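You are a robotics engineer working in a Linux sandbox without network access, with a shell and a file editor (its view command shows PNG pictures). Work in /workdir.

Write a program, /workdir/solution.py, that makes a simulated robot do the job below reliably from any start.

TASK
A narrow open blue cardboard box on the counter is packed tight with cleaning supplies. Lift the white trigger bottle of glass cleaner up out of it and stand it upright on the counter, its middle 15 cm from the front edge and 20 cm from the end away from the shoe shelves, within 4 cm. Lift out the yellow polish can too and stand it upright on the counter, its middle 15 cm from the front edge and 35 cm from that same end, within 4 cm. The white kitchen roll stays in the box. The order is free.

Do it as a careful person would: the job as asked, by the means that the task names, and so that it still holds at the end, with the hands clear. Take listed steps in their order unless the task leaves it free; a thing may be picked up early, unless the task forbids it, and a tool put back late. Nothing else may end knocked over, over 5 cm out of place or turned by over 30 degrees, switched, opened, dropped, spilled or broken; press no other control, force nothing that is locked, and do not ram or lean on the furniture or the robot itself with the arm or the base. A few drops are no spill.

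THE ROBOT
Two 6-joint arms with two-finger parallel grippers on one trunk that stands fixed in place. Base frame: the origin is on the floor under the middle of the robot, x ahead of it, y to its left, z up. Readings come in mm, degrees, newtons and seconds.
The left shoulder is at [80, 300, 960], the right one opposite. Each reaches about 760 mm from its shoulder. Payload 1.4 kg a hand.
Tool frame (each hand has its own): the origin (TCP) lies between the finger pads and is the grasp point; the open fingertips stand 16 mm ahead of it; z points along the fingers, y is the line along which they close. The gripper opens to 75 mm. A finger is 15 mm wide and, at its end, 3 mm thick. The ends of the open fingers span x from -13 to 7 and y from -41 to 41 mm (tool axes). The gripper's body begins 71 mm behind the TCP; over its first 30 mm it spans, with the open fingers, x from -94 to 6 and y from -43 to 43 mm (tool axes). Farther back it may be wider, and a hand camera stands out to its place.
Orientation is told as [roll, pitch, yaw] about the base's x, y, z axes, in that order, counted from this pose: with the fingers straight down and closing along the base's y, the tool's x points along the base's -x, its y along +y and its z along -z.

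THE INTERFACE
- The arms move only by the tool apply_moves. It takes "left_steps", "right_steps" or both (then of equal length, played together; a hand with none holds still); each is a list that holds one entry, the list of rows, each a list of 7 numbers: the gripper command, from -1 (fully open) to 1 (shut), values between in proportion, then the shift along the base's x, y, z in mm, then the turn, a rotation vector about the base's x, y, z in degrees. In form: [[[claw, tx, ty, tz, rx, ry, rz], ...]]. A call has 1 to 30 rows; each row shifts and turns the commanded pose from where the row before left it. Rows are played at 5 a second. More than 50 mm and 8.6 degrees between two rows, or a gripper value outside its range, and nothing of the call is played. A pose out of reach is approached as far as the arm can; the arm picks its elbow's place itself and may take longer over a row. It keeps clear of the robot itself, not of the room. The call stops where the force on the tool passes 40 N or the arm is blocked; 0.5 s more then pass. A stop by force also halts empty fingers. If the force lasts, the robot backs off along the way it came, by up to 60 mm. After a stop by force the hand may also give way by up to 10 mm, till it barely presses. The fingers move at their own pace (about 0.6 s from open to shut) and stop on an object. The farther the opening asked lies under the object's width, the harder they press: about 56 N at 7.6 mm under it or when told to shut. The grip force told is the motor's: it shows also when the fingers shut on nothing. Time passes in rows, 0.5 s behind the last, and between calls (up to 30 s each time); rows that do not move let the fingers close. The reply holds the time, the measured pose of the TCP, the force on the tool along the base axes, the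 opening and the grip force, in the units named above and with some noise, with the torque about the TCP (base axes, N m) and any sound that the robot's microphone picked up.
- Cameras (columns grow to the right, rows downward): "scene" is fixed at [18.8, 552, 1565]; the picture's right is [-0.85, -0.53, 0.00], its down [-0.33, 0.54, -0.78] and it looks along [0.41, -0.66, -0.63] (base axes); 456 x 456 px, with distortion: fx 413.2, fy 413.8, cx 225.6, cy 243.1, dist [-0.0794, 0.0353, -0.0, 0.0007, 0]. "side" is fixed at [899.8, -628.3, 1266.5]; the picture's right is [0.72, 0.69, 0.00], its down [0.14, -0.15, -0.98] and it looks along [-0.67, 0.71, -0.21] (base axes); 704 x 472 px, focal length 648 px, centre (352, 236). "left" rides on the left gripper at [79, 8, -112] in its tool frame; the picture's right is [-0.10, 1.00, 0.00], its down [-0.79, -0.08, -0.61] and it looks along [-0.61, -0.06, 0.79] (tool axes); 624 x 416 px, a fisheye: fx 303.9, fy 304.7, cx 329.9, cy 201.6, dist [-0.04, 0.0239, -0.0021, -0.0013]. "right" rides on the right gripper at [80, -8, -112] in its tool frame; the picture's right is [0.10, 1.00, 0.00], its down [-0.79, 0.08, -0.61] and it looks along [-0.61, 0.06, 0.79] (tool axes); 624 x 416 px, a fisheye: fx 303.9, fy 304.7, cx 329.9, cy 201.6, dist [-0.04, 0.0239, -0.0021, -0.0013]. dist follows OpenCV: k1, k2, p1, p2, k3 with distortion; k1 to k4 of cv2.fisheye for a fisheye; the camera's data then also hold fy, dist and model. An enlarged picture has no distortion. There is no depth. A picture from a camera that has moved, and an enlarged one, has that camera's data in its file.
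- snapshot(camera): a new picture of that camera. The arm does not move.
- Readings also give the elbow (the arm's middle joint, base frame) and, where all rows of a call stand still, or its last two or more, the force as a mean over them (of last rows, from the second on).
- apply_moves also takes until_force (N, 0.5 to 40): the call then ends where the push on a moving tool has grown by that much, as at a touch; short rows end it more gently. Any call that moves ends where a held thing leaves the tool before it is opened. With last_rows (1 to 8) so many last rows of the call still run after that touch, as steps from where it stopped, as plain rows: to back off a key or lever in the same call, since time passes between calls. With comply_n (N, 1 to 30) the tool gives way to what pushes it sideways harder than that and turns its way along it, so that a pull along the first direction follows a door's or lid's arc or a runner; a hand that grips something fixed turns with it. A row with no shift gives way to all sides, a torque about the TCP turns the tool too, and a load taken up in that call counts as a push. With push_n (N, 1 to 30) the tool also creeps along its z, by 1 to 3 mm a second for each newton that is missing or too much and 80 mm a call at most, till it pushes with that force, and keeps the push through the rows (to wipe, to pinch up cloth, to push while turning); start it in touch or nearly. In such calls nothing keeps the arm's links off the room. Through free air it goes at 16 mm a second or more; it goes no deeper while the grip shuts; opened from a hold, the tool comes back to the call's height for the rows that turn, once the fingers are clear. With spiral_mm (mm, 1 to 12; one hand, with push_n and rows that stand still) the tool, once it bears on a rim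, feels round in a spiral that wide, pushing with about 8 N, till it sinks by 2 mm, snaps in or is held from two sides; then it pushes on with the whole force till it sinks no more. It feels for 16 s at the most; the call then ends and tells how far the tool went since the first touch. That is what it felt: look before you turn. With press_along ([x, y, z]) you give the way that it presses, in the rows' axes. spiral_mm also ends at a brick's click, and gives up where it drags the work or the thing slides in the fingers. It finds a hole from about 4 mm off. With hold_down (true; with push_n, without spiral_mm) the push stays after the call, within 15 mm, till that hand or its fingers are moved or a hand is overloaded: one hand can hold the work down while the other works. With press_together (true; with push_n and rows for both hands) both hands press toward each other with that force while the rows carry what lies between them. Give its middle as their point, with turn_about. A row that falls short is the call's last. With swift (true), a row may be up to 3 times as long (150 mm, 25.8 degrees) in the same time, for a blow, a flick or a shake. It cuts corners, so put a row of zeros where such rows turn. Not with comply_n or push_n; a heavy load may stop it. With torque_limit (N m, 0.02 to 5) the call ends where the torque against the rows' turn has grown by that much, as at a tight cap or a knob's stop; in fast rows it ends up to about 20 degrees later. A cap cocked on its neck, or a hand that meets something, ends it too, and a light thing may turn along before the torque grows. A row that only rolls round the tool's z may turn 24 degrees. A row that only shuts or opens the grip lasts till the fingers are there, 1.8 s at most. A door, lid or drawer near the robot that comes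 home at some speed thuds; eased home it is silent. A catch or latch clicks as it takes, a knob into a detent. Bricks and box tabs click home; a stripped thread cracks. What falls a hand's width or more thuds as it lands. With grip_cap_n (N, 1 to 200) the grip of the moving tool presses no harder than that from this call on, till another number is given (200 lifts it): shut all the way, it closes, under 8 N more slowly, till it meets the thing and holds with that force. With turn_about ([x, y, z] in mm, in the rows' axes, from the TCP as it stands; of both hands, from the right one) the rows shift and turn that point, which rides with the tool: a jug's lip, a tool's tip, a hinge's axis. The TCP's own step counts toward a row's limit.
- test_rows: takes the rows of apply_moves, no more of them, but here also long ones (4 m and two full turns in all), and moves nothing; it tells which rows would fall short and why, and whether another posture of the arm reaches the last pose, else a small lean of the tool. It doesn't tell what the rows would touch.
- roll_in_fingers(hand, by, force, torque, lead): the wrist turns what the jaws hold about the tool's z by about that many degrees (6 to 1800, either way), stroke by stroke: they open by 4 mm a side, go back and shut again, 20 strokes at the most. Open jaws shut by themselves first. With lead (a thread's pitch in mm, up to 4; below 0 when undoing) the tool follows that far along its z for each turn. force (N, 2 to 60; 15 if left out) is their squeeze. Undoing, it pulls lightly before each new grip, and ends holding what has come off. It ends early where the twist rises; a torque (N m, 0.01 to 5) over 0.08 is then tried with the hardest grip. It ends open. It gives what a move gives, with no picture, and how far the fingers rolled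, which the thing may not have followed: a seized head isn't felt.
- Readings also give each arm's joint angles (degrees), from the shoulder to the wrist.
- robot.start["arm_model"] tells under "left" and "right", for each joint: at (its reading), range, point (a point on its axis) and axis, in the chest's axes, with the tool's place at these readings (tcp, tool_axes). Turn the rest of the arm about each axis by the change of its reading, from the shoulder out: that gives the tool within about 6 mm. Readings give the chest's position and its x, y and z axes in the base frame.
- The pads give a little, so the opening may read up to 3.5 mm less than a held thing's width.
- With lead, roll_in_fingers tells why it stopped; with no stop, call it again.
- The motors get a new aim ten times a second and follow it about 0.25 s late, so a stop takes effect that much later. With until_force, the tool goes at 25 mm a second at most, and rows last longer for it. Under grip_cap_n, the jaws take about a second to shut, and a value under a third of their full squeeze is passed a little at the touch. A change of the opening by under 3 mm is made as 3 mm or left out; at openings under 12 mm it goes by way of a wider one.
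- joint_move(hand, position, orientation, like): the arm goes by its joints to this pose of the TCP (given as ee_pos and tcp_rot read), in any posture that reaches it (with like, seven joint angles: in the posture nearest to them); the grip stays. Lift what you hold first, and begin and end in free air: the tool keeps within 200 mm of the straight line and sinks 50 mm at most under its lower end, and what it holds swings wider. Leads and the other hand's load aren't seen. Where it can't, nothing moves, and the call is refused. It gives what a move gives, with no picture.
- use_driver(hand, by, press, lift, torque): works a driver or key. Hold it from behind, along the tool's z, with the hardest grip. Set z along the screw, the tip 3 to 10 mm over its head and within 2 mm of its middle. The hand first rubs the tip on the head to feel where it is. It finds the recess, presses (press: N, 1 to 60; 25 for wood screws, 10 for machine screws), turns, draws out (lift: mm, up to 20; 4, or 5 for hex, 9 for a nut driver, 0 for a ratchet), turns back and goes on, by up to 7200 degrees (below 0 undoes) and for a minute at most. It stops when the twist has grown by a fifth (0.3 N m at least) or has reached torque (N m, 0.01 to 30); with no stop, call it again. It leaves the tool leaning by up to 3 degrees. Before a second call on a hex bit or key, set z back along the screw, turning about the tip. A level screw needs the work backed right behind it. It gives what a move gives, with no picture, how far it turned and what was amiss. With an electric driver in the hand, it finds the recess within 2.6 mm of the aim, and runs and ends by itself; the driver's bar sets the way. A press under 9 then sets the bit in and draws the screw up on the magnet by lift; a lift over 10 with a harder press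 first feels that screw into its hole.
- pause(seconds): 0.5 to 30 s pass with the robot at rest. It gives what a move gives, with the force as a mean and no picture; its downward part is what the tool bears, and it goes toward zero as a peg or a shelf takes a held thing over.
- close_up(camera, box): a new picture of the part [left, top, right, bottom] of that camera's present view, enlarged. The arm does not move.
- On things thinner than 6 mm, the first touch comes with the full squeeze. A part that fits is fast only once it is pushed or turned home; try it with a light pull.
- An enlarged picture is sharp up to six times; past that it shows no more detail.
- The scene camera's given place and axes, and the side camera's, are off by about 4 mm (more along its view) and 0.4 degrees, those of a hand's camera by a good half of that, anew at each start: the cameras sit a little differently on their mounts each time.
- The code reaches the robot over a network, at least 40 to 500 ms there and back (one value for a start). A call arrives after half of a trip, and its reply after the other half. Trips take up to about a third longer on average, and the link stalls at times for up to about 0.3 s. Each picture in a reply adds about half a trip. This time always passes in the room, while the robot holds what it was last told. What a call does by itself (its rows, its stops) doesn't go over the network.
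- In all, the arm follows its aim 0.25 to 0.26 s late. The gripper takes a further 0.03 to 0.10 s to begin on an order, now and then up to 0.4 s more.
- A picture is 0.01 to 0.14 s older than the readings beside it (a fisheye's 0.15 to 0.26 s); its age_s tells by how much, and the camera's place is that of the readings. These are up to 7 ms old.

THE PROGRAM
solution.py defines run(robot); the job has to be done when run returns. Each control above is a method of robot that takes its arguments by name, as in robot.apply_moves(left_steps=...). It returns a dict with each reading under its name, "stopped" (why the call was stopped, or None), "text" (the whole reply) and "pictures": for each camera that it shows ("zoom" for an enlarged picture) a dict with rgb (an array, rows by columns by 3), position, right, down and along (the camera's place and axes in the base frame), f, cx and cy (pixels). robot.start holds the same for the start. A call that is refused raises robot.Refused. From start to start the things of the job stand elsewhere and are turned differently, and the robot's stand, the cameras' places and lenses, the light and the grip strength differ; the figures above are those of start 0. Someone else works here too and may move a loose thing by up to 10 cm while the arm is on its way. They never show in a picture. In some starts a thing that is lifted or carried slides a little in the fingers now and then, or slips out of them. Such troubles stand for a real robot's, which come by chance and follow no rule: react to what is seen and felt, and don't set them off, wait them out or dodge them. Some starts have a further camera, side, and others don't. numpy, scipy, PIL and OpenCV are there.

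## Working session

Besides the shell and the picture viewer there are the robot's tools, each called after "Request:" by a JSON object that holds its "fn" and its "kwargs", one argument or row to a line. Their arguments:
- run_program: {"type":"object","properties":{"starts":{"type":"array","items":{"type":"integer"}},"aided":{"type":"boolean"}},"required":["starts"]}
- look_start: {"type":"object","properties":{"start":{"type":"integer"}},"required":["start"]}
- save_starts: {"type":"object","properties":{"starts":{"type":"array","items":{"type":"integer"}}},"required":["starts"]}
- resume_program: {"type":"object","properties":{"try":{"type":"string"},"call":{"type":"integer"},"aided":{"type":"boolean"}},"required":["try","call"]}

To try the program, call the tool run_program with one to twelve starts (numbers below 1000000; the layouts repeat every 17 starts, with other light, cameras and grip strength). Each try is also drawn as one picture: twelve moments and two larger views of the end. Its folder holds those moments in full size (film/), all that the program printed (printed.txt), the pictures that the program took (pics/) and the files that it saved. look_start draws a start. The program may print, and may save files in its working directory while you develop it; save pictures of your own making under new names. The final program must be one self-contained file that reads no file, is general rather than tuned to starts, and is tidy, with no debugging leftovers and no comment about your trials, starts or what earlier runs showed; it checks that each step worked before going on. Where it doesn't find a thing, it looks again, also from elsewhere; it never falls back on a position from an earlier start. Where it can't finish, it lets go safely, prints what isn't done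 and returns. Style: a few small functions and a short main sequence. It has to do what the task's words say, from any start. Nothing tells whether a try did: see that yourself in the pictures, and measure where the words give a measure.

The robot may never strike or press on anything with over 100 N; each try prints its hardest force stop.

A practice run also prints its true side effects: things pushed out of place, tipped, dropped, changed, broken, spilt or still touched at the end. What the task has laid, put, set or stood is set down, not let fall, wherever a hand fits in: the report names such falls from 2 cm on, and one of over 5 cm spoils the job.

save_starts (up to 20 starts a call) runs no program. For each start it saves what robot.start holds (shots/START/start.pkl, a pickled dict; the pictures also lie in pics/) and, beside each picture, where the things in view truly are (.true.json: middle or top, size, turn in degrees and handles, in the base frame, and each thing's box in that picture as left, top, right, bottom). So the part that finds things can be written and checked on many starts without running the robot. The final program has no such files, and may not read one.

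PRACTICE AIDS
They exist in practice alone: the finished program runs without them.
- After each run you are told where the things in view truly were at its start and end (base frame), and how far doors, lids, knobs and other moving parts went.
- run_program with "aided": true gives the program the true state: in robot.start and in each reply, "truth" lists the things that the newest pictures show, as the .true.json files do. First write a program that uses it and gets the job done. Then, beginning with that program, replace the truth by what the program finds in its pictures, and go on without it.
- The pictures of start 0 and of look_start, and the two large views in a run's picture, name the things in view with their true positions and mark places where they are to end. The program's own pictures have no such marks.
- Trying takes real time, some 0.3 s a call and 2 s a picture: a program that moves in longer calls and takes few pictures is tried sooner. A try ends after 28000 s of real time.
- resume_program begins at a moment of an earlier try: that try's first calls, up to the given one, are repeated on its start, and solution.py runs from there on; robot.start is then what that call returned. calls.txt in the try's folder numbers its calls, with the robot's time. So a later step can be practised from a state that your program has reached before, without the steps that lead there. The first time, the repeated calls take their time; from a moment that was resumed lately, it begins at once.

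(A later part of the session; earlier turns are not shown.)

Request:
{"fn": "run_program", "kwargs": {
  "starts": [3,4,5,8,10,11],
  "aided": true
}}

```text
start 3: the program ran to its end; ended at 313 s after 314 calls; force stops 0; side effects: none; picture: runs/022_start3/film.png
truly, at the start (base frame, mm): glass cleaner bottle middle [497.0, 159.0, 1029.0], turned 0.0 degrees; stock counter top [760.0, 510.0, 890.0], turned -90.0 degrees; furniture polish can middle [472.0, 59.0, 991.0], turned -128.0 degrees; kitchen roll middle [500.0, 258.0, 1009.0], turned -90.0 degrees; dune sandal box middle [500.0, 174.0, 937.0], turned 0.0 degrees; top care unit drawer middle [601.0, -170.0, 761.0], slid to 0.0 (shut 0.0, open 465.0); glass cleaner bottle trigger middle [461.0, 159.0, 1119.0], turned to -0.0 degrees (shut 0.0, open 20.0); dust cloth middle [705.0, -395.0, 893.0], its own corners [[639.0, -341.0, 891.0], [638.0, -346.0, 893.0], [641.0, -346.0, 894.0], [645.0, -341.0, 896.0]], 27% lying open; lid middle [472.0, 59.0, 1084.0], turned -128.0 degrees; second care unit drawer middle [601.0, -170.0, 610.0], slid to 0.0 (shut 0.0, open 465.0); right stock cupboard door middle [409.0, 328.0, 479.0], turned to 0.0 degrees (shut 0.0, open 108.0); shoe gauge middle [695.0, 230.0, 910.0], turned -90.0 degrees; new hold card middle [725.0, -210.0, 890.0], turned -86.0 degrees; crepe suede brush middle [700.0, -105.0, 905.0], turned -6.0 degrees
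truly, at the end (base frame, mm): glass cleaner bottle middle [507.0, -293.0, 1025.0], turned 1.0 degrees; stock counter top [760.0, 510.0, 890.0], turned -90.0 degrees; furniture polish can middle [519.0, -146.0, 987.0], turned -127.0 degrees; kitchen roll middle [503.0, 256.0, 1009.0], turned -86.0 degrees; glass cleaner bottle trigger middle [470.0, -293.0, 1115.0], turned to -0.0 degrees (shut 0.0, open 20.0); lid middle [519.0, -146.0, 1080.0], turned -127.0 degrees; dune sandal box middle [500.0, 174.0, 937.0], turned 0.0 degrees
truly, parts that move: top care unit drawer slides from 0 (shut) to 465 (open) mm: 0 at the start, 0 to 0 on the way, 0 at the end; glass cleaner bottle trigger turns from 0 (shut) to 20 (open) degrees: -0 at the start, -0 to -0 on the way, -0 at the end; second care unit drawer slides from 0 (shut) to 465 (open) mm: 0 at the start, 0 to 0 on the way, 0 at the end; right stock cupboard door turns from 0 (shut) to 108 (open) degrees: 0 at the start, 0 to 0 on the way, 0 at the end; parcel scale tare button slides from 0 (shut) to 2 (open) mm: -0 at the start, -0 to -0 on the way, -0 at the end; gauge slider slides from 0 (shut) to 100 (open) mm: -0 at the start, -0 to -0 on the way, -0 at the end; scanner trigger slides from 0 (shut) to 5 (open) mm: -0 at the start, -0 to -0 on the way, -0 at the end; printer power switch turns from -12 (shut) to 12 (open) degrees: 12 at the start, 12 to 12 on the way, 12 at the end

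start 4: the program ran to its end; ended at 475 s after 440 calls; force stops 0; side effects: none; picture: runs/022_start4/film.png
truly, at the start (base frame, mm): glass cleaner bottle middle [448.0, 251.0, 1029.0], turned 0.0 degrees; stock counter top [710.0, 560.0, 890.0], turned -90.0 degrees; furniture polish can middle [461.0, 171.0, 991.0], turned -28.0 degrees; kitchen roll middle [450.0, 350.0, 1009.0], turned -90.0 degrees; glass cleaner bottle trigger middle [411.0, 251.0, 1119.0], turned to -0.0 degrees (shut 0.0, open 20.0); dune sandal box middle [450.0, 266.0, 937.0], turned 0.0 degrees; top care unit drawer middle [551.0, -120.0, 761.0], slid to 0.0 (shut 0.0, open 465.0); dust cloth middle [655.0, -345.0, 893.0], its own corners [[589.0, -291.0, 891.0], [588.0, -296.0, 893.0], [591.0, -296.0, 894.0], [595.0, -291.0, 896.0]], 27% lying open; lid middle [461.0, 171.0, 1084.0], turned -28.0 degrees; new hold card middle [675.0, -160.0, 890.0], turned -86.0 degrees; second care unit drawer middle [551.0, -120.0, 610.0], slid to 0.0 (shut 0.0, open 465.0); crepe suede brush middle [650.0, -55.0, 905.0], turned -6.0 degrees
truly, at the end (base frame, mm): glass cleaner bottle middle [461.0, -251.0, 1025.0], turned 0.0 degrees; stock counter top [710.0, 560.0, 890.0], turned -90.0 degrees; furniture polish can middle [475.0, -103.0, 987.0], turned -31.0 degrees; kitchen roll middle [450.0, 350.0, 1009.0], turned -90.0 degrees; glass cleaner bottle trigger middle [425.0, -251.0, 1115.0], turned to -0.0 degrees (shut 0.0, open 20.0); dune sandal box middle [450.0, 266.0, 937.0], turned 0.0 degrees; lid middle [475.0, -103.0, 1080.0], turned -31.0 degrees; dust cloth middle [655.0, -345.0, 893.0], its own corners [[589.0, -291.0, 891.0], [588.0, -296.0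, 893.0], [591.0, -296.0, 894.0], [595.0, -291.0, 896.0]], 27% lying open; shoe gauge middle [645.0, 280.0, 910.0], turned -90.0 degrees
truly, parts that move: glass cleaner bottle trigger turns from 0 (shut) to 20 (open) degrees: -0 at the start, -0 to -0 on the way, -0 at the end; top care unit drawer slides from 0 (shut) to 465 (open) mm: 0 at the start, 0 to 0 on the way, 0 at the end; second care unit drawer slides from 0 (shut) to 465 (open) mm: 0 at the start, 0 to 0 on the way, 0 at the end; parcel scale tare button slides from 0 (shut) to 2 (open) mm: -0 at the start, -0 to -0 on the way, -0 at the end; gauge slider slides from 0 (shut) to 100 (open) mm: -0 at the start, -0 to -0 on the way, -0 at the end; scanner trigger slides from 0 (shut) to 5 (open) mm: -0 at the start, -0 to -0 on the way, -0 at the end; printer power switch turns from -12 (shut) to 12 (open) degrees: 12 at the start, 12 to 12 on the way, 12 at the end

start 5: the program ran to its end; ended at 257 s after 249 calls; force stops 0; side effects: none; picture: runs/022_start5/film.png
truly, at the start (base frame, mm): glass cleaner bottle middle [498.0, 320.0, 1029.0], turned 0.0 degrees; stock counter top [760.0, 560.0, 890.0], turned -90.0 degrees; furniture polish can middle [517.0, 223.0, 991.0], turned -84.0 degrees; kitchen roll middle [500.0, 419.0, 1009.0], turned -90.0 degrees; dune sandal box middle [500.0, 335.0, 937.0], turned 0.0 degrees; glass cleaner bottle trigger middle [461.0, 320.0, 1119.0], turned to -0.0 degrees (shut 0.0, open 20.0); lid middle [517.0, 223.0, 1084.0], turned -84.0 degrees; top care unit drawer middle [601.0, -120.0, 761.0], slid to 0.0 (shut 0.0, open 465.0); shoe gauge middle [695.0, 280.0, 910.0], turned -90.0 degrees; dust cloth middle [705.0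, -345.0, 893.0], its own corners [[639.0, -291.0, 891.0], [638.0, -296.0, 893.0], [641.0, -296.0, 894.0], [645.0, -291.0, 896.0]], 27% lying open; right stock cupboard door middle [409.0, 378.0, 479.0], turned to 0.0 degrees (shut 0.0, open 108.0); new hold card middle [725.0, -160.0, 890.0], turned -86.0 degrees; second care unit drawer middle [601.0, -120.0, 610.0], slid to 0.0 (shut 0.0, open 465.0); gauge slider middle [715.0, 122.0, 915.0], slid to -0.0 (shut 0.0, open 100.0)
truly, at the end (base frame, mm): glass cleaner bottle middle [509.0, -237.0, 1025.0], turned -2.0 degrees; stock counter top [760.0, 560.0, 890.0], turned -90.0 degrees; furniture polish can middle [512.0, -93.0, 987.0], turned -83.0 degrees; kitchen roll middle [500.0, 419.0, 1009.0], turned -90.0 degrees; glass cleaner bottle trigger middle [472.0, -235.0, 1115.0], turned to -0.0 degrees (shut 0.0, open 20.0); dune sandal box middle [500.0, 335.0, 937.0], turned 0.0 degrees; lid middle [512.0, -93.0, 1080.0], turned -83.0 degrees
truly, parts that move: glass cleaner bottle trigger turns from 0 (shut) to 20 (open) degrees: -0 at the start, -0 to -0 on the way, -0 at the end; top care unit drawer slides from 0 (shut) to 465 (open) mm: 0 at the start, 0 to 0 on the way, 0 at the end; right stock cupboard door turns from 0 (shut) to 108 (open) degrees: 0 at the start, 0 to 0 on the way, 0 at the end; second care unit drawer slides from 0 (shut) to 465 (open) mm: 0 at the start, 0 to 0 on the way, 0 at the end; gauge slider slides from 0 (shut) to 100 (open) mm: -0 at the start, -0 to -0 on the way, -0 at the end; parcel scale tare button slides from 0 (shut) to 2 (open) mm: -0 at the start, -0 to -0 on the way, -0 at the end; print key slides from 0 (shut) to 3 (open) mm: -0 at the start, -0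 to -0 on the way, -0 at the end; printer power switch turns from -12 (shut) to 12 (open) degrees: 12 at the start, 12 to 12 on the way, 12 at the end

start 8: the program ran to its end; ended at 294 s after 279 calls; force stops 0; side effects: none; picture: runs/022_start8/film.png
truly, at the start (base frame, mm): glass cleaner bottle middle [562.0, 235.0, 1029.0], turned 0.0 degrees; stock counter top [860.0, 660.0, 890.0], turned -90.0 degrees; furniture polish can middle [583.0, 136.0, 991.0], turned 159.0 degrees; kitchen roll middle [564.0, 334.0, 1009.0], turned -90.0 degrees; dune sandal box middle [564.0, 250.0, 937.0], turned 0.0 degrees; glass cleaner bottle trigger middle [525.0, 235.0, 1119.0], turned to -0.0 degrees (shut 0.0, open 20.0); lid middle [583.0, 136.0, 1084.0], turned 159.0 degrees; dust cloth middle [805.0, -245.0, 893.0], its own corners [[739.0, -191.0, 891.0], [738.0, -196.0, 893.0], [741.0, -196.0, 894.0], [745.0, -191.0, 896.0]], 27% lying open; top care unit drawer middle [701.0, -20.0, 761.0], slid to 0.0 (shut 0.0, open 465.0)
truly, at the end (base frame, mm): glass cleaner bottle middle [592.0, -132.0, 1025.0], turned -5.0 degrees; furniture polish can middle [613.0, 18.0, 987.0], turned 156.0 degrees; kitchen roll middle [567.0, 333.0, 1009.0], turned -86.0 degrees; dune sandal box middle [564.0, 250.0, 937.0], turned 0.0 degrees; glass cleaner bottle trigger middle [556.0, -128.0, 1115.0], turned to -0.0 degrees (shut 0.0, open 20.0)
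truly, parts that move: glass cleaner bottle trigger turns from 0 (shut) to 20 (open) degrees: -0 at the start, -0 to -0 on the way, -0 at the end; top care unit drawer slides from 0 (shut) to 465 (open) mm: 0 at the start, 0 to 0 on the way, 0 at the end; parcel scale tare button slides from 0 (shut) to 2 (open) mm: -0 at the start, -0 to -0 on the way, -0 at the end; gauge slider slides from 0 (shut) to 100 (open) mm: -0 at the start, -0 to -0 on the way, -0 at the end; scanner trigger slides from 0 (shut) to 5 (open) mm: -0 at the start, -0 to -0 on the way, -0 at the end
STOP 139.0 lift<transfer stopped (right hand): the held thing left the tool; the commanded pose

start 10: the program ran to its end; ended at 405 s after 313 calls; force stops 0; side effects: none; picture: runs/022_start10/film.png
truly, at the start (base frame, mm): glass cleaner bottle middle [597.0, 182.0, 1029.0], turned 0.0 degrees; stock counter top [860.0, 560.0, 890.0], turned -90.0 degrees; furniture polish can middle [571.0, 98.0, 991.0], turned -50.0 degrees; kitchen roll middle [596.0, 286.0, 1009.0], turned 6.0 degrees; dune sandal box middle [598.0, 199.0, 937.0], turned 0.0 degrees; glass cleaner bottle trigger middle [561.0, 182.0, 1119.0], turned to -0.0 degrees (shut 0.0, open 20.0); top care unit drawer middle [701.0, -120.0, 761.0], slid to 0.0 (shut 0.0, open 465.0); lid middle [571.0, 98.0, 1084.0], turned -50.0 degrees; dust cloth middle [805.0, -345.0, 893.0], its own corners [[739.0, -291.0, 891.0], [738.0, -296.0, 893.0], [741.0, -296.0, 894.0], [745.0, -291.0, 896.0]], 27% lying open; second care unit drawer middle [701.0, -120.0, 610.0], slid to 0.0 (shut 0.0, open 465.0); new hold card middle [825.0, -160.0, 890.0], turned -86.0 degrees
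truly, at the end (base frame, mm): glass cleaner bottle middle [605.0, -245.0, 1025.0], turned 1.0 degrees; furniture polish can middle [632.0, -101.0, 987.0], turned -51.0 degrees; kitchen roll middle [596.0, 286.0, 1009.0], turned 6.0 degrees; glass cleaner bottle trigger middle [568.0, -245.0, 1115.0], turned to -0.0 degrees (shut 0.0, open 20.0); dune sandal box middle [598.0, 199.0, 937.0], turned 0.0 degrees; lid middle [632.0, -101.0, 1080.0], turned -51.0 degrees
truly, parts that move: glass cleaner bottle trigger turns from 0 (shut) to 20 (open) degrees: -0 at the start, -0 to -0 on the way, -0 at the end; top care unit drawer slides from 0 (shut) to 465 (open) mm: 0 at the start, 0 to 0 on the way, 0 at the end; second care unit drawer slides from 0 (shut) to 465 (open) mm: 0 at the start, 0 to 0 on the way, 0 at the end; parcel scale tare button slides from 0 (shut) to 2 (open) mm: -0 at the start, -0 to -0 on the way, -0 at the end; gauge slider slides from 0 (shut) to 100 (open) mm: -0 at the start, -0 to -0 on the way, -0 at the end; scanner trigger slides from 0 (shut) to 5 (open) mm: -0 at the start, -0 to -0 on the way, -0 at the end; printer power switch turns from -12 (shut) to 12 (open) degrees: 12 at the start, 12 to 12 on the way, 12 at the end

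start 11: the program ran to its end; ended at 377 s after 345 calls; force stops 0; side effects: none; picture: runs/022_start11/film.png
truly, at the start (base frame, mm): glass cleaner bottle middle [597.0, 182.0, 1029.0], turned 0.0 degrees; stock counter top [860.0, 560.0, 890.0], turned -90.0 degrees; furniture polish can middle [579.0, 81.0, 991.0], turned -1.0 degrees; kitchen roll middle [600.0, 281.0, 1009.0], turned -90.0 degrees; dune sandal box middle [600.0, 197.0, 937.0], turned 0.0 degrees; glass cleaner bottle trigger middle [561.0, 182.0, 1119.0], turned to -0.0 degrees (shut 0.0, open 20.0); lid middle [579.0, 81.0, 1084.0], turned -1.0 degrees; top care unit drawer middle [701.0, -120.0, 761.0], slid to 0.0 (shut 0.0, open 465.0); shoe gauge middle [795.0, 280.0, 910.0], turned -90.0 degrees; dust cloth middle [805.0, -345.0, 893.0], its own corners [[739.0, -291.0, 891.0], [738.0, -296.0, 893.0], [741.0, -296.0, 894.0], [745.0, -291.0, 896.0]], 27% lying open; right stock cupboard door middle [509.0, 378.0, 479.0], turned to 0.0 degrees (shut 0.0, open 108.0); second care unit drawer middle [701.0, -120.0, 610.0], slid to 0.0 (shut 0.0, open 465.0); new hold card middle [825.0, -160.0, 890.0], turned -86.0 degrees
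truly, at the end (base frame, mm): glass cleaner bottle middle [608.0, -238.0, 1025.0], turned -1.0 degrees; stock counter top [860.0, 560.0, 890.0], turned -90.0 degrees; furniture polish can middle [620.0, -87.0, 987.0], turned -9.0 degrees; kitchen roll middle [598.0, 281.0, 1009.0], turned -91.0 degrees; glass cleaner bottle trigger middle [572.0, -238.0, 1115.0], turned to -0.0 degrees (shut 0.0, open 20.0); dune sandal box middle [596.0, 197.0, 937.0], turned -2.0 degrees
truly, parts that move: glass cleaner bottle trigger turns from 0 (shut) to 20 (open) degrees: -0 at the start, -0 to -0 on the way, -0 at the end; top care unit drawer slides from 0 (shut) to 465 (open) mm: 0 at the start, 0 to 0 on the way, 0 at the end; right stock cupboard door turns from 0 (shut) to 108 (open) degrees: 0 at the start, 0 to 0 on the way, 0 at the end; second care unit drawer slides from 0 (shut) to 465 (open) mm: 0 at the start, 0 to 0 on the way, 0 at the end; parcel scale tare button slides from 0 (shut) to 2 (open) mm: -0 at the start, -0 to -0 on the way, -0 at the end; gauge slider slides from 0 (shut) to 100 (open) mm: -0 at the start, -0 to -0 on the way, -0 at the end; scanner trigger slides from 0 (shut) to 5 (open) mm: -0 at the start, -0 to -0 on the way, -0 at the end; printer power switch turns from -12 (shut) to 12 (open) degrees: 12 at the start, 12 to 12 on the way, 12 at the end
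```

```bash
cd /workdir && cat dev/src.py
```

```text
"""Lift the glass cleaner and the polish can out of the box and stand them on the counter.

Lengths are in mm and angles in degrees, in the robot's base frame. A thing's pose is the
place of its grip point followed by its roll, pitch and yaw.
"""
from collections import namedtuple

import cv2
import numpy as np
from scipy.optimize import minimize
from scipy.spatial.transform import Rotation

UP = np.array([0.0, 0.0, 1.0])
COUNTER_HEIGHT = 890
RAIL_WIDTH = 36       # from the counter's front edge to where the wood shows behind the brass rail
OVER_RIM = 122        # lift that clears the box's rim
OVER_COUNTER = 42     # lift for carrying over the bare counter
GAPS = (140, 95, 65)  # the hand stops and looks this far before a thing
WRIST_BEND = 0.16     # degrees that the hand tips for each mm that a load bends the arm
LEAN_COST = 1e-4      # share of a thing's outline that a square degree of lean has to explain
FINE = 3              # outlines are drawn at this many samples a pixel
PLAIN, EITHER, COLOURED = 0, 1, 2


# ---------------------------------------------------------------- geometry

def unit(vector):
    return vector / np.linalg.norm(vector)


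def heading(yaw):
    return np.array([np.cos(np.radians(yaw)), np.sin(np.radians(yaw)), 0.0])


def bearing(vector):
    return np.degrees(np.arctan2(vector[1], vector[0]))


def turned(angles):
    return Rotation.from_euler("xyz", angles, degrees=True).as_matrix()


def tool_axes(angles):
    return turned(angles) @ np.diag([-1.0, 1.0, -1.0])


def pointing(yaw, dip, roll=0):
    """Tool axes for fingers that close sideways and point `dip` below the horizontal."""
    return turned([roll, 0, yaw]) @ tool_axes([0, dip - 90, 0])


def project(picture, points):
    offset = points - picture["position"]
    x, y, z = (offset @ picture[axis] for axis in ("right", "down", "along"))
    k = picture.get("dist", np.zeros(4))
    if picture.get("model") == "fisheye":
        radius = np.maximum(np.hypot(x, y), 1e-9)
        angle = np.arctan2(radius, z)
        scale = angle * np.polyval([k[3], k[2], k[1], k[0], 1], angle ** 2) / radius
    else:
        z = np.maximum(z, 1.0)
        scale = np.polyval([k[1], k[0], 1], (x * x + y * y) / z ** 2) / z
    return np.stack([picture["cx"] + picture["f"] * x * scale,
                     picture["cy"] + picture.get("fy", picture["f"]) * y * scale], -1)


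def sample(picture, spots):
    """The picture's colours at a grid of places in the room."""
    pixels = project(picture, spots).astype(np.float32)
    return cv2.remap(picture["rgb"], pixels, None, cv2.INTER_LINEAR).astype(np.float32)


def sight_line(picture, column, row):
    """Direction of a pixel of a hand camera, near enough for a first guess."""
    sideways = ((column - picture["cx"]) * picture["right"]
                + (row - picture["cy"]) * picture["down"]) / picture["f"]
    angle = np.linalg.norm(sideways)
    return np.sinc(angle / np.pi) * sideways + np.cos(angle) * picture["along"]


# ---------------------------------------------------------------- the two things

def teal(red, green, blue):
    return np.clip(3.3 * (np.minimum(green, blue) - red) / (green + red + 20), 0, 1)


def yellow(red, green, blue):
    off_hue = np.maximum(0, abs(red - green) - 0.3 * green)
    mask = np.clip(2.5 * (green - blue - 2 * off_hue) / (green + 15) - 0.35, 0, 1)
    return cv2.morphologyEx(mask, cv2.MORPH_CLOSE, np.ones((1, 9)))  # bridges highlights


def drum(*rings):
    return np.array([radius * heading(angle) + height * UP
                     for radius, height in rings for angle in range(0, 360, 15)])


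def slab(half_width, *corners):
    return np.array([[x, y, z] for x, z in corners for y in (-half_width, half_width)])


# parts: convex pieces, measured from the middle of the foot, in the order they hide each other
# crest: how far the topmost coloured point stands toward the viewer, and how high
# slack: how far it may slide in the fingers and still be held well
# way_out: how far to draw back and then go to the right to be clear of the box and its contents
Thing = namedtuple("Thing", "name colour parts crest round grip_height dip width slack way_out")

BOTTLE = Thing(
    "glass cleaner bottle", teal,
    parts=[(drum((11, 226), (11, 242)), EITHER),                                       # stem
           (drum((16.5, 210), (16.5, 226.3)), COLOURED),                               # collar
           (drum((14, 195), (14, 210)), PLAIN),                                        # neck
           (slab(6.4, (-47.2, 202.5), (-40, 202.5), (-36, 247), (-44.2, 247), (-48.2, 222)),
            COLOURED),                                                                 # trigger
           (slab(7.2, (-58.5, 254), (-46, 254), (-46, 268), (-58.5, 268)), COLOURED)],  # nozzle
    crest=(58, 268), round=False, grip_height=216, dip=1, width=32, slack=9, way_out=(135, 205))

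CAN = Thing(
    "polish can", yellow,
    parts=[(drum((27.7, 164), (26.9, 213), (23.7, 215.5)), COLOURED),                  # cap
           (drum((28.2, 160.2), (28.2, 164)), PLAIN),                                  # seam
           (drum((28.2, 152), (28.2, 160.2)), COLOURED),                               # shoulder
           (drum((28.2, 0), (28.2, 152)), EITHER)],                                    # label
    crest=(26, 215), round=True, grip_height=133, dip=15, width=56, slack=16, way_out=(65, 130))


# ---------------------------------------------------------------- seeing

class Sighting:
    """Matches a thing's outline against its colour in one picture of a hand camera."""

    def __init__(self, picture, thing):
        self.picture, self.thing = picture, thing
        rgb = picture["rgb"].astype(np.float32)
        pixels = rgb[::4, ::4].reshape(-1, 3)
        level = pixels.mean(1)
        white = np.median(pixels[(level >= np.median(level)) & (pixels.max(1) < 254)], axis=0)
        self.mask = thing.colour(*cv2.split(rgb * (white.mean() / white)))
        # The black gripper may hide a part, so dark pixels count little against a match.
        lit = np.clip((cv2.blur(rgb.max(2), (3, 3)) - 30) / 25, 0.1, 1)
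        self.hit = cv2.resize(self.mask, None, fx=FINE, fy=FINE)
        self.miss = cv2.resize((1 - self.mask) * lit, None, fx=FINE, fy=FINE)

    def draw(self, pose, window=None):
        """The parts as seen at this pose, in a window of the picture; by default one that fits them."""
        axes = turned(pose[3:])
        foot = pose[:3] - self.thing.grip_height * axes[:, 2]
        outlines = [((project(self.picture, foot + points @ axes.T) + 0.5) * FINE - 0.5, kind)
                    for points, kind in self.thing.parts]
        if window is None:
            corners = np.vstack([outline for outline, kind in outlines if kind == COLOURED])
            size = np.array(self.hit.shape[::-1])
            low = np.clip(corners.min(0) - 36, 0, size - 2).astype(int)
            high = np.clip(corners.max(0) + 36, low + 2, size).astype(int)
            window = np.s_[low[1]:high[1], low[0]:high[0]]
        canvas = np.zeros(self.hit[window].shape, np.uint8)
        for outline, kind in outlines:
            hull = cv2.convexHull(((outline - [window[1].start, window[0].start]) * 16).astype(np.int32))
            cv2.fillConvexPoly(canvas, hull, kind, shift=4)
        return canvas, window

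    def quality(self, pose):
        """Near 1 where the colour fills the outline and ends at it."""
        canvas, window = self.draw(pose)
        inside = canvas == COLOURED
        if inside[[0, -1]].any() or inside[:, [0, -1]].any():  # cut off by the picture's border
            return 0.0
        good = self.hit[window][inside].sum()
        bad = self.miss[window][inside].sum() + self.hit[window][canvas == PLAIN].sum()
        return good / (good + bad + 0.2 * (inside.sum() - good) + 1)

    def guesses(self):
        """For each large patch of the colour, the best pose with the crest at the patch's top."""
        _, labels, stats, _ = cv2.connectedComponentsWithStats((self.mask > 0.5).astype(np.uint8))
        forward, height = self.thing.crest
        for patch in 1 + np.argsort(-stats[1:, cv2.CC_STAT_AREA])[:8]:
            rows, columns = np.nonzero(labels == patch)
            # The hand cameras see the room upside down.
            line = sight_line(self.picture, columns[rows >= rows.max() - 3].mean(), rows.max())
            poses = []
            for distance in np.geomspace(110, 700, 20):
                crest = self.picture["position"] + distance * line
                if len(rows) < 25 or abs(crest[2] - height - COUNTER_HEIGHT) > 100:
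                    continue
                for yaw in bearing(line) + np.array([0] if self.thing.round else range(-60, 61, 20)):
                    grip = crest + forward * heading(yaw) - (height - self.thing.grip_height) * UP
                    poses.append(np.array([*grip, 0, 0, yaw]))
            if poses:
                yield max(poses, key=self.quality)

    def improve(self, pose):
        """The best pose near this one, leaving out the pixels that may have either colour."""
        canvas, window = self.draw(pose)
        unknown = cv2.dilate(np.uint8(canvas == EITHER), np.ones((1, 19))) & (canvas != COLOURED)
        gain = (self.hit[window] - self.miss[window]) * (1 - unknown)
        gain /= (canvas == COLOURED).sum() + 1

        def cost(pose):
            return LEAN_COST * (pose[3:5] ** 2).sum() - gain[self.draw(pose, window)[0] != PLAIN].sum()

        along = unit(pose[:3] - self.picture["position"])
        across = unit(np.cross(along, UP))
        steps = np.diag([0.0, 0, 0, 4, 4, 8])
        steps[:3, :3] = 3 * across, 3 * np.cross(across, along), 12 * along
        steps = steps[:5] if self.thing.round else steps
        simplex = np.vstack([np.zeros(len(steps)), np.eye(len(steps))])
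        best = minimize(lambda v: cost(pose + v @ steps), simplex[0], method="Nelder-Mead",
                        options=dict(initial_simplex=simplex, xatol=0.05, fatol=0.001, maxfev=200))
        return pose + best.x @ steps

    def best(self, poses):
        """The best upright match that grows out of these poses, or None."""
        for _ in range(4):
            poses = [self.improve(pose) for pose in poses]
        poses = [pose for pose in poses if self.quality(pose) > 0.6 and np.hypot(*pose[3:5]) < 15
                 and abs(pose[2] - self.thing.grip_height - COUNTER_HEIGHT) < 70]
        return max(poses, key=self.quality, default=None)


def locate(picture, thing, expected=None):
    """Pose of the thing if it stands upright in this picture, else None."""
    sighting = Sighting(picture, thing)
    pose = None if expected is None else sighting.best([expected])
    return sighting.best(sorted(sighting.guesses(), key=sighting.quality)[-2:]) if pose is None else pose


def plan_view(picture, origin, inward, along, depths, spans):
    """The counter's plane seen from above: how much each spot looks like wood, and how bright."""
    spots = origin + depths[:, None, None] * inward + spans[None, :, None] * along
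    red, green, _ = cv2.split(cv2.GaussianBlur(sample(picture, spots), (0, 0), 2, sigmaY=0.5))
    orange = red - green
    usual = max(np.percentile(orange[red >= min(60, red.max())], 85), 10)
    wood = np.clip((orange / usual - 0.5) / 0.35, 0, 1)
    return wood, green / max(np.median(green[wood >= 0.9 * wood.max()]), 1)


def wood_border(wood, outside, depths, spans):
    """Depth at which `outside` gives way to wood, and over what length it does."""
    step = cv2.blur(wood, (1, 10), anchor=(0, 0)) * cv2.blur(outside, (1, 10), anchor=(0, 9))
    lengths = (step ** 2).sum(1) * (spans[1] - spans[0])
    return depths[lengths.argmax()], lengths.max()


def front_edge(picture):
    """A point on the counter's front edge and the yaw of the way in from it, or None."""
    depths, spans, origin = np.arange(200, 750, 2.0), np.arange(-600, 700, 4.0), COUNTER_HEIGHT * UP
    borders = []
    for yaw in np.arange(-8, 8.1, 0.5):
        wood, light = plan_view(picture, origin, heading(yaw), heading(yaw + 90), depths, spans)
        rail = (1 - wood) * np.clip(2 * light - 0.6, 0, 1)
        borders.append((*wood_border(wood, rail, depths, spans), yaw))
    depth, length, yaw = max(borders, key=lambda border: border[1])
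    return (origin + (depth - RAIL_WIDTH) * heading(yaw), yaw) if length > 120 else None


def right_end(picture, edge, yaw):
    """The corner where the front edge meets the counter's right end, or None."""
    depths, spans = np.arange(-800, -100, 2.0), np.arange(60, 200, 2.0)
    wood, light = plan_view(picture, edge, heading(yaw + 90), heading(yaw), depths, spans)
    depth, length = wood_border(wood, (1 - wood) * (light > 0.01), depths, spans)
    return edge + depth * heading(yaw + 90) if length > 25 else None


# ---------------------------------------------------------------- an arm

class Arm:
    """One arm. Its joints are soft, so every move starts from the measured pose."""

    def __init__(self, robot, name):
        self.robot, self.name, self.reply = robot, name, robot.start
        self.side = 1 if name == "left" else -1
        self.base = np.array([60.0, 300.0 * self.side, 960.0])
        self.claw = -1.0

    @property
    def position(self):
        return np.array(self.reply[self.name + "_ee_pos"], float)

    @property
    def axes(self):
        return tool_axes(self.reply[self.name + "_tcp_rot"])

    @property
    def width(self):
        return self.reply[self.name + "_grip_width"]

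    def stretch(self, position, axes):
        """Share of the arm's full length that this pose takes under load."""
        wrist = position - 44 * axes[:, 0] - 166 * axes[:, 2] - self.base
        outward = heading(bearing(wrist))
        link = unit(np.array([axes[:, 2] @ outward, axes[2, 2]]))
        return np.linalg.norm([wrist @ outward - 20, wrist[2] + 35] - 74 * link) / 516

    def play(self, rows):
        # A closing still row lets the lagging arm arrive.
        rows = [[float(value) for value in row] for row in rows + [[self.claw, 0, 0, 0, 0, 0, 0]]]
        self.reply = self.robot.apply_moves(**{self.name + "_steps": [rows]})

    def move(self, position, axes, pace=30):
        """One straight move of at most `pace` a row."""
        shift = position - self.position
        turn = Rotation.from_matrix(axes @ self.axes.T).as_rotvec(degrees=True)
        count = int(np.clip(np.ceil(max(np.linalg.norm(shift) / pace, np.linalg.norm(turn) / 6)), 1, 29))
        self.play([[self.claw, *shift / count, *turn / count]] * count)

    def reach(self, position, axes, pace=30, within=3):
        for _ in range(3):
            self.move(position, axes, pace)
            if self.reply["stopped"] or np.linalg.norm(self.position - position) < within:
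                break
        return np.linalg.norm(self.position - position) < within + 10

    def command(self, position, axes):
        """Send the joints to this pose, however far a load keeps them from it. False if refused."""
        angles = Rotation.from_matrix(axes @ tool_axes([0, 0, 0]).T).as_euler("xyz", degrees=True)
        try:
            self.reply = self.robot.joint_move(hand=self.name, position=position.tolist(),
                                               orientation=angles.tolist(),
                                               like=self.reply[self.name + "_joint angles"])
        except self.robot.Refused:
            return False
        return True

    def jaws(self, claw):
        ramp = np.linspace(1 - self.width / 37.5, claw, 7)[1:]
        self.claw = claw
        self.play([[np.clip(value, -1, 1), 0, 0, 0, 0, 0, 0] for value in ramp])

    def picture(self):
        self.reply = self.robot.pause(seconds=0.5)
        return self.robot.snapshot(camera=self.name)["pictures"][self.name]

    def unfold(self):
        """Up from the start pose, which is below the counter's edge."""
        x, y, z = self.position
        self.move(np.array([min(x - 20, 280), y, max(z, 1000)]), pointing(0, 60))

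    def perch(self, inward=-20, dip=10):
        """Drawn in with the camera facing the counter; by default out of the other arm's way."""
        yaw = -self.side * inward
        self.move(self.base + 225 * heading(yaw) + 170 * UP, pointing(yaw, dip))


class Grip:
    """A thing in the shut fingers.

    Its weight bends the arm by up to a hand's width, so it is moved in short hops, with the
    command (`aim`) kept as far beyond the wanted pose as the last hop showed to be needed.
    """

    def __init__(self, arm, thing, roll):
        self.arm, self.thing, self.roll, self.width = arm, thing, roll, arm.width
        self.aim, self.aim_axes = arm.position, arm.axes
        self.pattern = self.skin()[5:62, 6:-6]

    @property
    def holds(self):
        return self.arm.width > self.thing.width / 2

    def skin(self):
        """Colourfulness of the thing's near side, unrolled, one row for each mm from the top down."""
        picture = self.arm.picture()
        spots = np.array([[height * UP - self.thing.width / 2 * heading(angle) for angle in range(-50, 51, 2)]
                          for height in range(32, -80, -1)])
        spots = self.arm.position + spots @ pointing(0, self.thing.dip) @ self.arm.axes.T
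        rgb = cv2.blur(sample(picture, spots), (2, 2))
        return np.ptp(rgb, axis=2) / (rgb.max(2) + 15)

    def slide(self):
        """How far the thing has slid down since it was taken."""
        return cv2.matchTemplate(self.skin(), self.pattern, cv2.TM_SQDIFF).min(1).argmin() - 5

    def hop(self, position, yaw, standing=False):
        """False if the arm couldn't go there or the thing is gone."""
        arm = self.arm
        shift = position - arm.position
        # While the thing stands, the rise only bends the arm, and the wrist with it.
        dip = self.thing.dip - standing * WRIST_BEND * shift[2]
        aim = self.aim + shift
        aim_axes = pointing(yaw, dip, self.roll) @ arm.axes.T @ self.aim_axes
        for short in (0, 15, 30):
            nearer = aim - short * heading(bearing(aim - arm.base))
            if arm.command(nearer, aim_axes):
                self.aim, self.aim_axes = nearer, aim_axes
                return self.holds and not arm.reply["stopped"]
        return False

    def lift(self, top, yaw):
        """Straight up, taking the weight gradually. False as soon as the hold gives way."""
        start = self.arm.position[2]
        for _ in range(25):
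            height = self.arm.position[2]
            if height > top[2] - 6:
                return True
            step = 14 if height < start + 20 else 25
            if not self.hop(np.array([top[0], top[1], min(height + step, top[2])]), yaw, height < start + 7):
                return False
            if self.arm.width < self.width - 2:
                return False
            if self.arm.position[2] > start + 15 and self.slide() > self.thing.slack:
                return False
        return False

    def carry(self, way, may_stop):
        """Along the way points, as much higher as the thing has slid. False if it stopped short."""
        for (start, start_yaw), (end, end_yaw) in zip(way, way[1:]):
            hops = int(np.ceil(np.linalg.norm(end - start) / 50))
            for share in np.linspace(0, 1, hops + 1)[1:]:
                slide = self.slide()
                if may_stop and slide > self.thing.slack:
                    return False
                place = start + share * (end - start) + max(slide, 0) * UP
                if not self.hop(place, start_yaw + share * (end_yaw - start_yaw)):
                    return False
        return True

    def set_down(self, spot, yaw):
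        """Lower until the weight is off the hand, relax the arm and let go."""
        arm, standing = self.arm, False
        for _ in range(30):
            height = arm.position[2]
            if not self.holds or self.aim[2] - height < 6:
                break
            self.hop(np.array([spot[0], spot[1], height - 11]), yaw, standing)
            standing = arm.position[2] > height - 3
        arm.command(arm.position, arm.axes)
        arm.jaws(-1.0)


# ---------------------------------------------------------------- finding the goals and the things

def find_corner(robot, arm):
    """The counter's front corner on the right, away from the shoe shelves, and its yaw."""
    front = front_edge(robot.start["pictures"]["scene"])
    for camera in ("scene", "side"):
        if front is None and camera in robot.start["pictures"]:
            front = front_edge(robot.snapshot(camera=camera)["pictures"][camera])
    if front is None:
        return None
    edge, yaw = front
    for y in (-330, -450, -220):
        arm.move(np.array([280, y, 1080.0]), pointing(0, 65))
        corner = right_end(arm.picture(), edge, yaw)
        if corner is not None:
            # From right above the end, an error in the hand's height doesn't shift it.
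            arm.reach(corner + 80 * heading(yaw) + 35 * heading(yaw + 90) + 100 * UP, pointing(yaw, 55), within=8)
            corner = right_end(arm.picture(), edge, yaw)
        if corner is not None:
            return corner, yaw
    return None


def search(arms, thing):
    for inward in (20, -10, 50):
        for arm in arms:
            arm.perch(inward, thing.dip + 12)
            pose = locate(arm.picture(), thing)
            arm.perch()
            if pose is not None:
                return pose
    return None


# ---------------------------------------------------------------- handling

def grip_yaw(thing, pose):
    """The bottle is taken from its nozzle's side, the can square to the box."""
    return 0.0 if thing.round else pose[5]


def grip_roll(thing, pose):
    """The thing stands upright, so the lean that is seen is the error in the hand's own roll."""
    return -np.degrees(np.arcsin(turned(pose[3:])[:, 2] @ heading(grip_yaw(thing, pose) + 90)))


def route(arm, thing, pose, boxed, spot, spot_yaw):
    """Way points (place, yaw) from over the thing to over the spot."""
    yaw = grip_yaw(thing, pose)
    hover = (np.array([spot[0], spot[1], pose[2] + OVER_COUNTER]), spot_yaw)
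    if not boxed:
        return [(pose[:3] + OVER_COUNTER * UP, yaw), hover]
    back, aside = thing.way_out
    high = pose[:3] + OVER_RIM * UP
    drawn = high - [back, 0, 0]
    clear = drawn - [0, min(aside, pose[1] - spot[1]), 0]
    return [(high, yaw), (drawn, yaw), (clear, bearing(clear - arm.base) / 2), hover]


def choose(arms, thing, pose, boxed, goal):
    """Arm, spot and yaw: the goal if one arm reaches it all the way, else a spot between the arms."""
    past_box = pose[1] - thing.way_out[1] if boxed else 0
    between = [np.array([goal[0] - back, min(y, past_box)]) for back, y in ((10, -60), (45, 0))]
    options = [(arm, goal, -arm.side * turn) for turn in (0, 10, 20) for arm in arms]
    options += [(arm, spot, -arm.side * turn) for turn in (0, 10, 20) for spot in between for arm in arms]

    def stretch(option):
        arm = option[0]
        return max(arm.stretch(place, pointing(yaw, thing.dip))
                   for place, yaw in route(arm, thing, pose, boxed, *option[1:]))

    return min(options, key=lambda option: max(stretch(option), 0.945))


def approach(arm, thing, pose):
    """Bring the open fingers round the thing, looking again at each stop. Gives its pose or None."""
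    def stop_at(gap, **manner):
        yaw = grip_yaw(thing, pose)
        return arm.reach(pose[:3] - gap * heading(yaw), pointing(yaw, thing.dip, grip_roll(thing, pose)), **manner)

    stage = 0
    for _ in range(9):
        stop_at(GAPS[stage], within=GAPS[stage] / 15)
        seen = locate(arm.picture(), thing, pose)
        if seen is None:
            return None
        agrees = np.linalg.norm(seen[:3] - pose[:3]) < GAPS[stage] / 4
        stage, pose = stage + 1 if agrees else 0, seen
        if stage == len(GAPS):
            return pose if stop_at(3, pace=12) else None
    return None


def withdraw(arm, thing):
    yaw = bearing(arm.axes[:, 2])
    arm.move(arm.position - 130 * heading(yaw), pointing(yaw, thing.dip), pace=18)


def transfer(arm, thing, pose, boxed, goal):
    """Take the thing and stand it on the goal, or on the way there. False if it wasn't lifted clear."""
    pose = approach(arm, thing, pose)
    if pose is None:
        return False
    arm.jaws(1.0)
    if abs(arm.width - thing.width) > 5:
        arm.jaws(-1.0)
        return False
    pose[:3] = arm.position
    way = route(arm, thing, pose, boxed, *choose([arm], thing, pose, boxed, goal)[1:])
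    grip = Grip(arm, thing, grip_roll(thing, pose))
    lifted = grip.lift(*way[0])
    if not lifted:
        grip.set_down(*way[0])
    elif grip.carry(way, may_stop=not boxed):
        grip.set_down(*way[-1])
    else:
        grip.set_down(arm.position, bearing(arm.axes[:, 2]))
    return lifted


def stand_on_goal(arms, thing, goal, boxed, within):
    """Move the thing until it is seen standing within this distance of its goal."""
    pose = None
    for _ in range(16):
        if pose is None:
            pose = search(arms, thing)
        if pose is None:
            return False
        if not boxed and np.linalg.norm(pose[:2] - goal[:2]) < within:
            return True
        arm = choose(arms, thing, pose, boxed, goal)[0]
        moved = transfer(arm, thing, pose, boxed, goal)
        withdraw(arm, thing)
        pose = locate(arm.picture(), thing) if moved else None
        boxed = boxed and not moved
        arm.perch()
    return False


def run(robot):
    left, right = arms = Arm(robot, "left"), Arm(robot, "right")
    for arm in arms:
        arm.unfold()
    left.perch()
    counter = find_corner(robot, right)
    right.perch()
    if counter is None:
        print("Not done: the counter's edges weren't found, so nothing was moved.")
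        return
    corner, yaw = counter
    bottle_goal, can_goal = (corner + 150 * heading(yaw) + from_end * heading(yaw + 90) for from_end in (200, 350))
    if not stand_on_goal(arms, BOTTLE, bottle_goal, boxed=True, within=22):
        print("Not done: the bottle doesn't stand in its place, and the can is still in the box.")
    elif not stand_on_goal(arms, CAN, can_goal, boxed=True, within=22):
        print("Not done: the can doesn't stand in its place.")
    elif not stand_on_goal(arms[::-1], BOTTLE, bottle_goal, boxed=False, within=35):
        print("Not done: the bottle no longer stands in its place.")
```

```bash
cd /workdir && ls && ls dev && cat dev/wrap.py && cat dev/summ.py && python dev/summ.py 022
```

```text
dev
my
pics
runs
shots
solution.py
start0
aided1.py
base.py
blk.py
calib.py
cans.py
edge.py
edge2.py
ev.py
held.py
jm.py
kin.py
layouts.py
look.py
mont.py
ov.py
plans.py
reloc.py
rep.py
resid.py
see.py
show.py
src.py
src_v1.py
src_v2.py
summ.py
wrap.py


# ---- development wrapper
import pickle, sys, time
LOG = []
class _Spy:
    def __init__(s, robot): s.r = robot; s.start = robot.start; s.Refused = robot.Refused; LOG.append(('start', '', robot.start, None))
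    def __getattr__(s, n):
        def call(**kw):
            f = sys._getframe(1); st = []; arm = f.f_locals.get('self')
            while f and f.f_code.co_name != '_run' and len(st) < 8: st.append(f.f_code.co_name); f = f.f_back
            tag = '<'.join(x for x in st if x not in ('play', 'picture', 'move', 'hop', 'command', 'run', 'stand_on_goal', 'g', 'skin', 'slide'))
            try: r = getattr(s.r, n)(**kw)
            except s.Refused as e:
                print('REFUSED', tag, str(e)[:100]); raise
            if n in ('snapshot', 'close_up'):
                LOG.append(('snap ' + tag, kw['camera'], dict(r, reading=getattr(arm, 'reply', None)), None))
            elif n != 'pause':
                LOG.append((tag, arm.name, r, kw))
                if r['stopped']: print('STOP', r['t'], tag, r['stopped'][:70])
            return r
        return call
def _logged(fn):
    def g(*a, **k):
        t = time.process_time(); out = fn(*a, **k)
        keep = [x.name if hasattr(x, 'name') else x for x in a if not isinstance(x, (dict, tuple, list)) or hasattr(x, 'name')]
        o = (out[0].name, *out[1:]) if fn.__name__ == 'choose' else out
        LOG.append(('fn ' + fn.__name__, '', dict(out=o, args=[x for x in keep if isinstance(x, (str, np.ndarray, bool, float))], cpu=time.process_time() - t), None)); return out
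    return g
for _n in ('locate', 'front_edge', 'right_end', 'choose', 'transfer', 'measure'):
    if _n in globals(): globals()[_n] = _logged(globals()[_n])
Grip.slide = _logged(Grip.slide)
_main = run
def _run(robot): _main(_Spy(robot))
def run(robot):
    try: _run(robot)
    finally: pickle.dump(LOG, open('log.pkl', 'wb'))
"""one line per try: placement errors, attempts"""
import sys,glob,pickle,numpy as np
sys.path.insert(0,'/workdir/dev')
from rep import *
for pat in sys.argv[1:]:
  for d in sorted(glob.glob(f'runs/{pat}_start*'),key=lambda d:int(d.split('start')[1])):
    L=pickle.load(open(d+'/log.pkl','rb')); n=int(d.split('start')[1]); F,E=truthFE(n%17); TR={}; T0={}; tr=''; c=None; seen={}; nn=0
    for i,(tag,h,r,kw) in enumerate(L):
        for x in r.get('truth') or []: TR[x['name']]=x; T0.setdefault(x['name'],x)
        if tag=='fn right_end' and r['out'] is not None: c=r['out'][:2]-[F,E]
        if tag=='fn choose': ch=r['out'][0][0]+r['args'][0][0]
        if tag=='fn transfer': tr+=' '+ch+('+' if r['out'] else '-')
        if tag=='fn locate':
            nn+=r['out'] is None
            if r['out'] is not None and L[i-1][0].strip()=='snap': seen[r['args'][0]]=r['out']
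    s=f'{d[5:]} corner {I(c)} none {nn}|'
    for (k,(nm,hh)),dy in zip(NM.items(),(200,350)):
        if nm in TR and k in seen: s+=f" {k[:3]} {I(np.array(TR[nm]['centre'][:2])-[F+150,E+dy])} (seen {I(seen[k][:2]-c-[F+150,E+dy])} z{seen[k][2]-890-hh:.0f} r{seen[k][3]:.0f})"
        elif k in seen: s+=f" {k[:3]} (seen {I(seen[k][:2]-c-[F+150,E+dy])} z{seen[k][2]-890-hh:.0f} r{seen[k][3]:.0f})"
    if TR: s+=' | box %s roll %.0f'%(I(np.subtract(TR['dune sandal box']['centre'],T0['dune sandal box']['centre'])[:2]),TR['kitchen roll']['yaw']-T0['kitchen roll']['yaw'])
    print(s,'|'+tr)
022_start3 corner -8 3 none 0| gla -13 7 (seen 1 3 z13 r2) pol -1 4 (seen 9 -0 z10 r4) | box 0 0 roll 4 | lg+ rg+ lp+ rp- rp+
022_start4 corner 4 -2 none 0| gla -9 -1 (seen -16 4 z26 r5) pol 5 -3 (seen 2 -11 z8 r-1) | box 0 0 roll 0 | lg+ rg+ lp- lp- lp- lp+ lp- lp+ rg+
022_start5 corner 4 9 none 0| gla -11 13 (seen -1 5 z-4 r-3) pol -8 7 (seen 0 -6 z-5 r-1) | box 0 0 roll 0 | lg+ rg+ lp+
022_start8 corner -4 18 none 0| gla -28 18 (seen 0 2 z-25 r-1) pol -7 18 (seen 3 5 z8 r2) | box 0 0 roll 4 | lg+ rg- rg+ lp+
022_start10 corner 0 0 none 0| gla -15 5 (seen -17 11 z22 r-5) pol 12 -1 (seen 5 10 z21 r-3) | box 0 0 roll 0 | lg+ rg+ lp+ rp+ rp+
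022_start11 corner 2 10 none 0| gla -12 12 (seen 0 3 z2 r1) pol 0 13 (seen 7 3 z3 r2) | box -4 0 roll -1 | lg+ rg+ lp- lp+ rp- rp+
```

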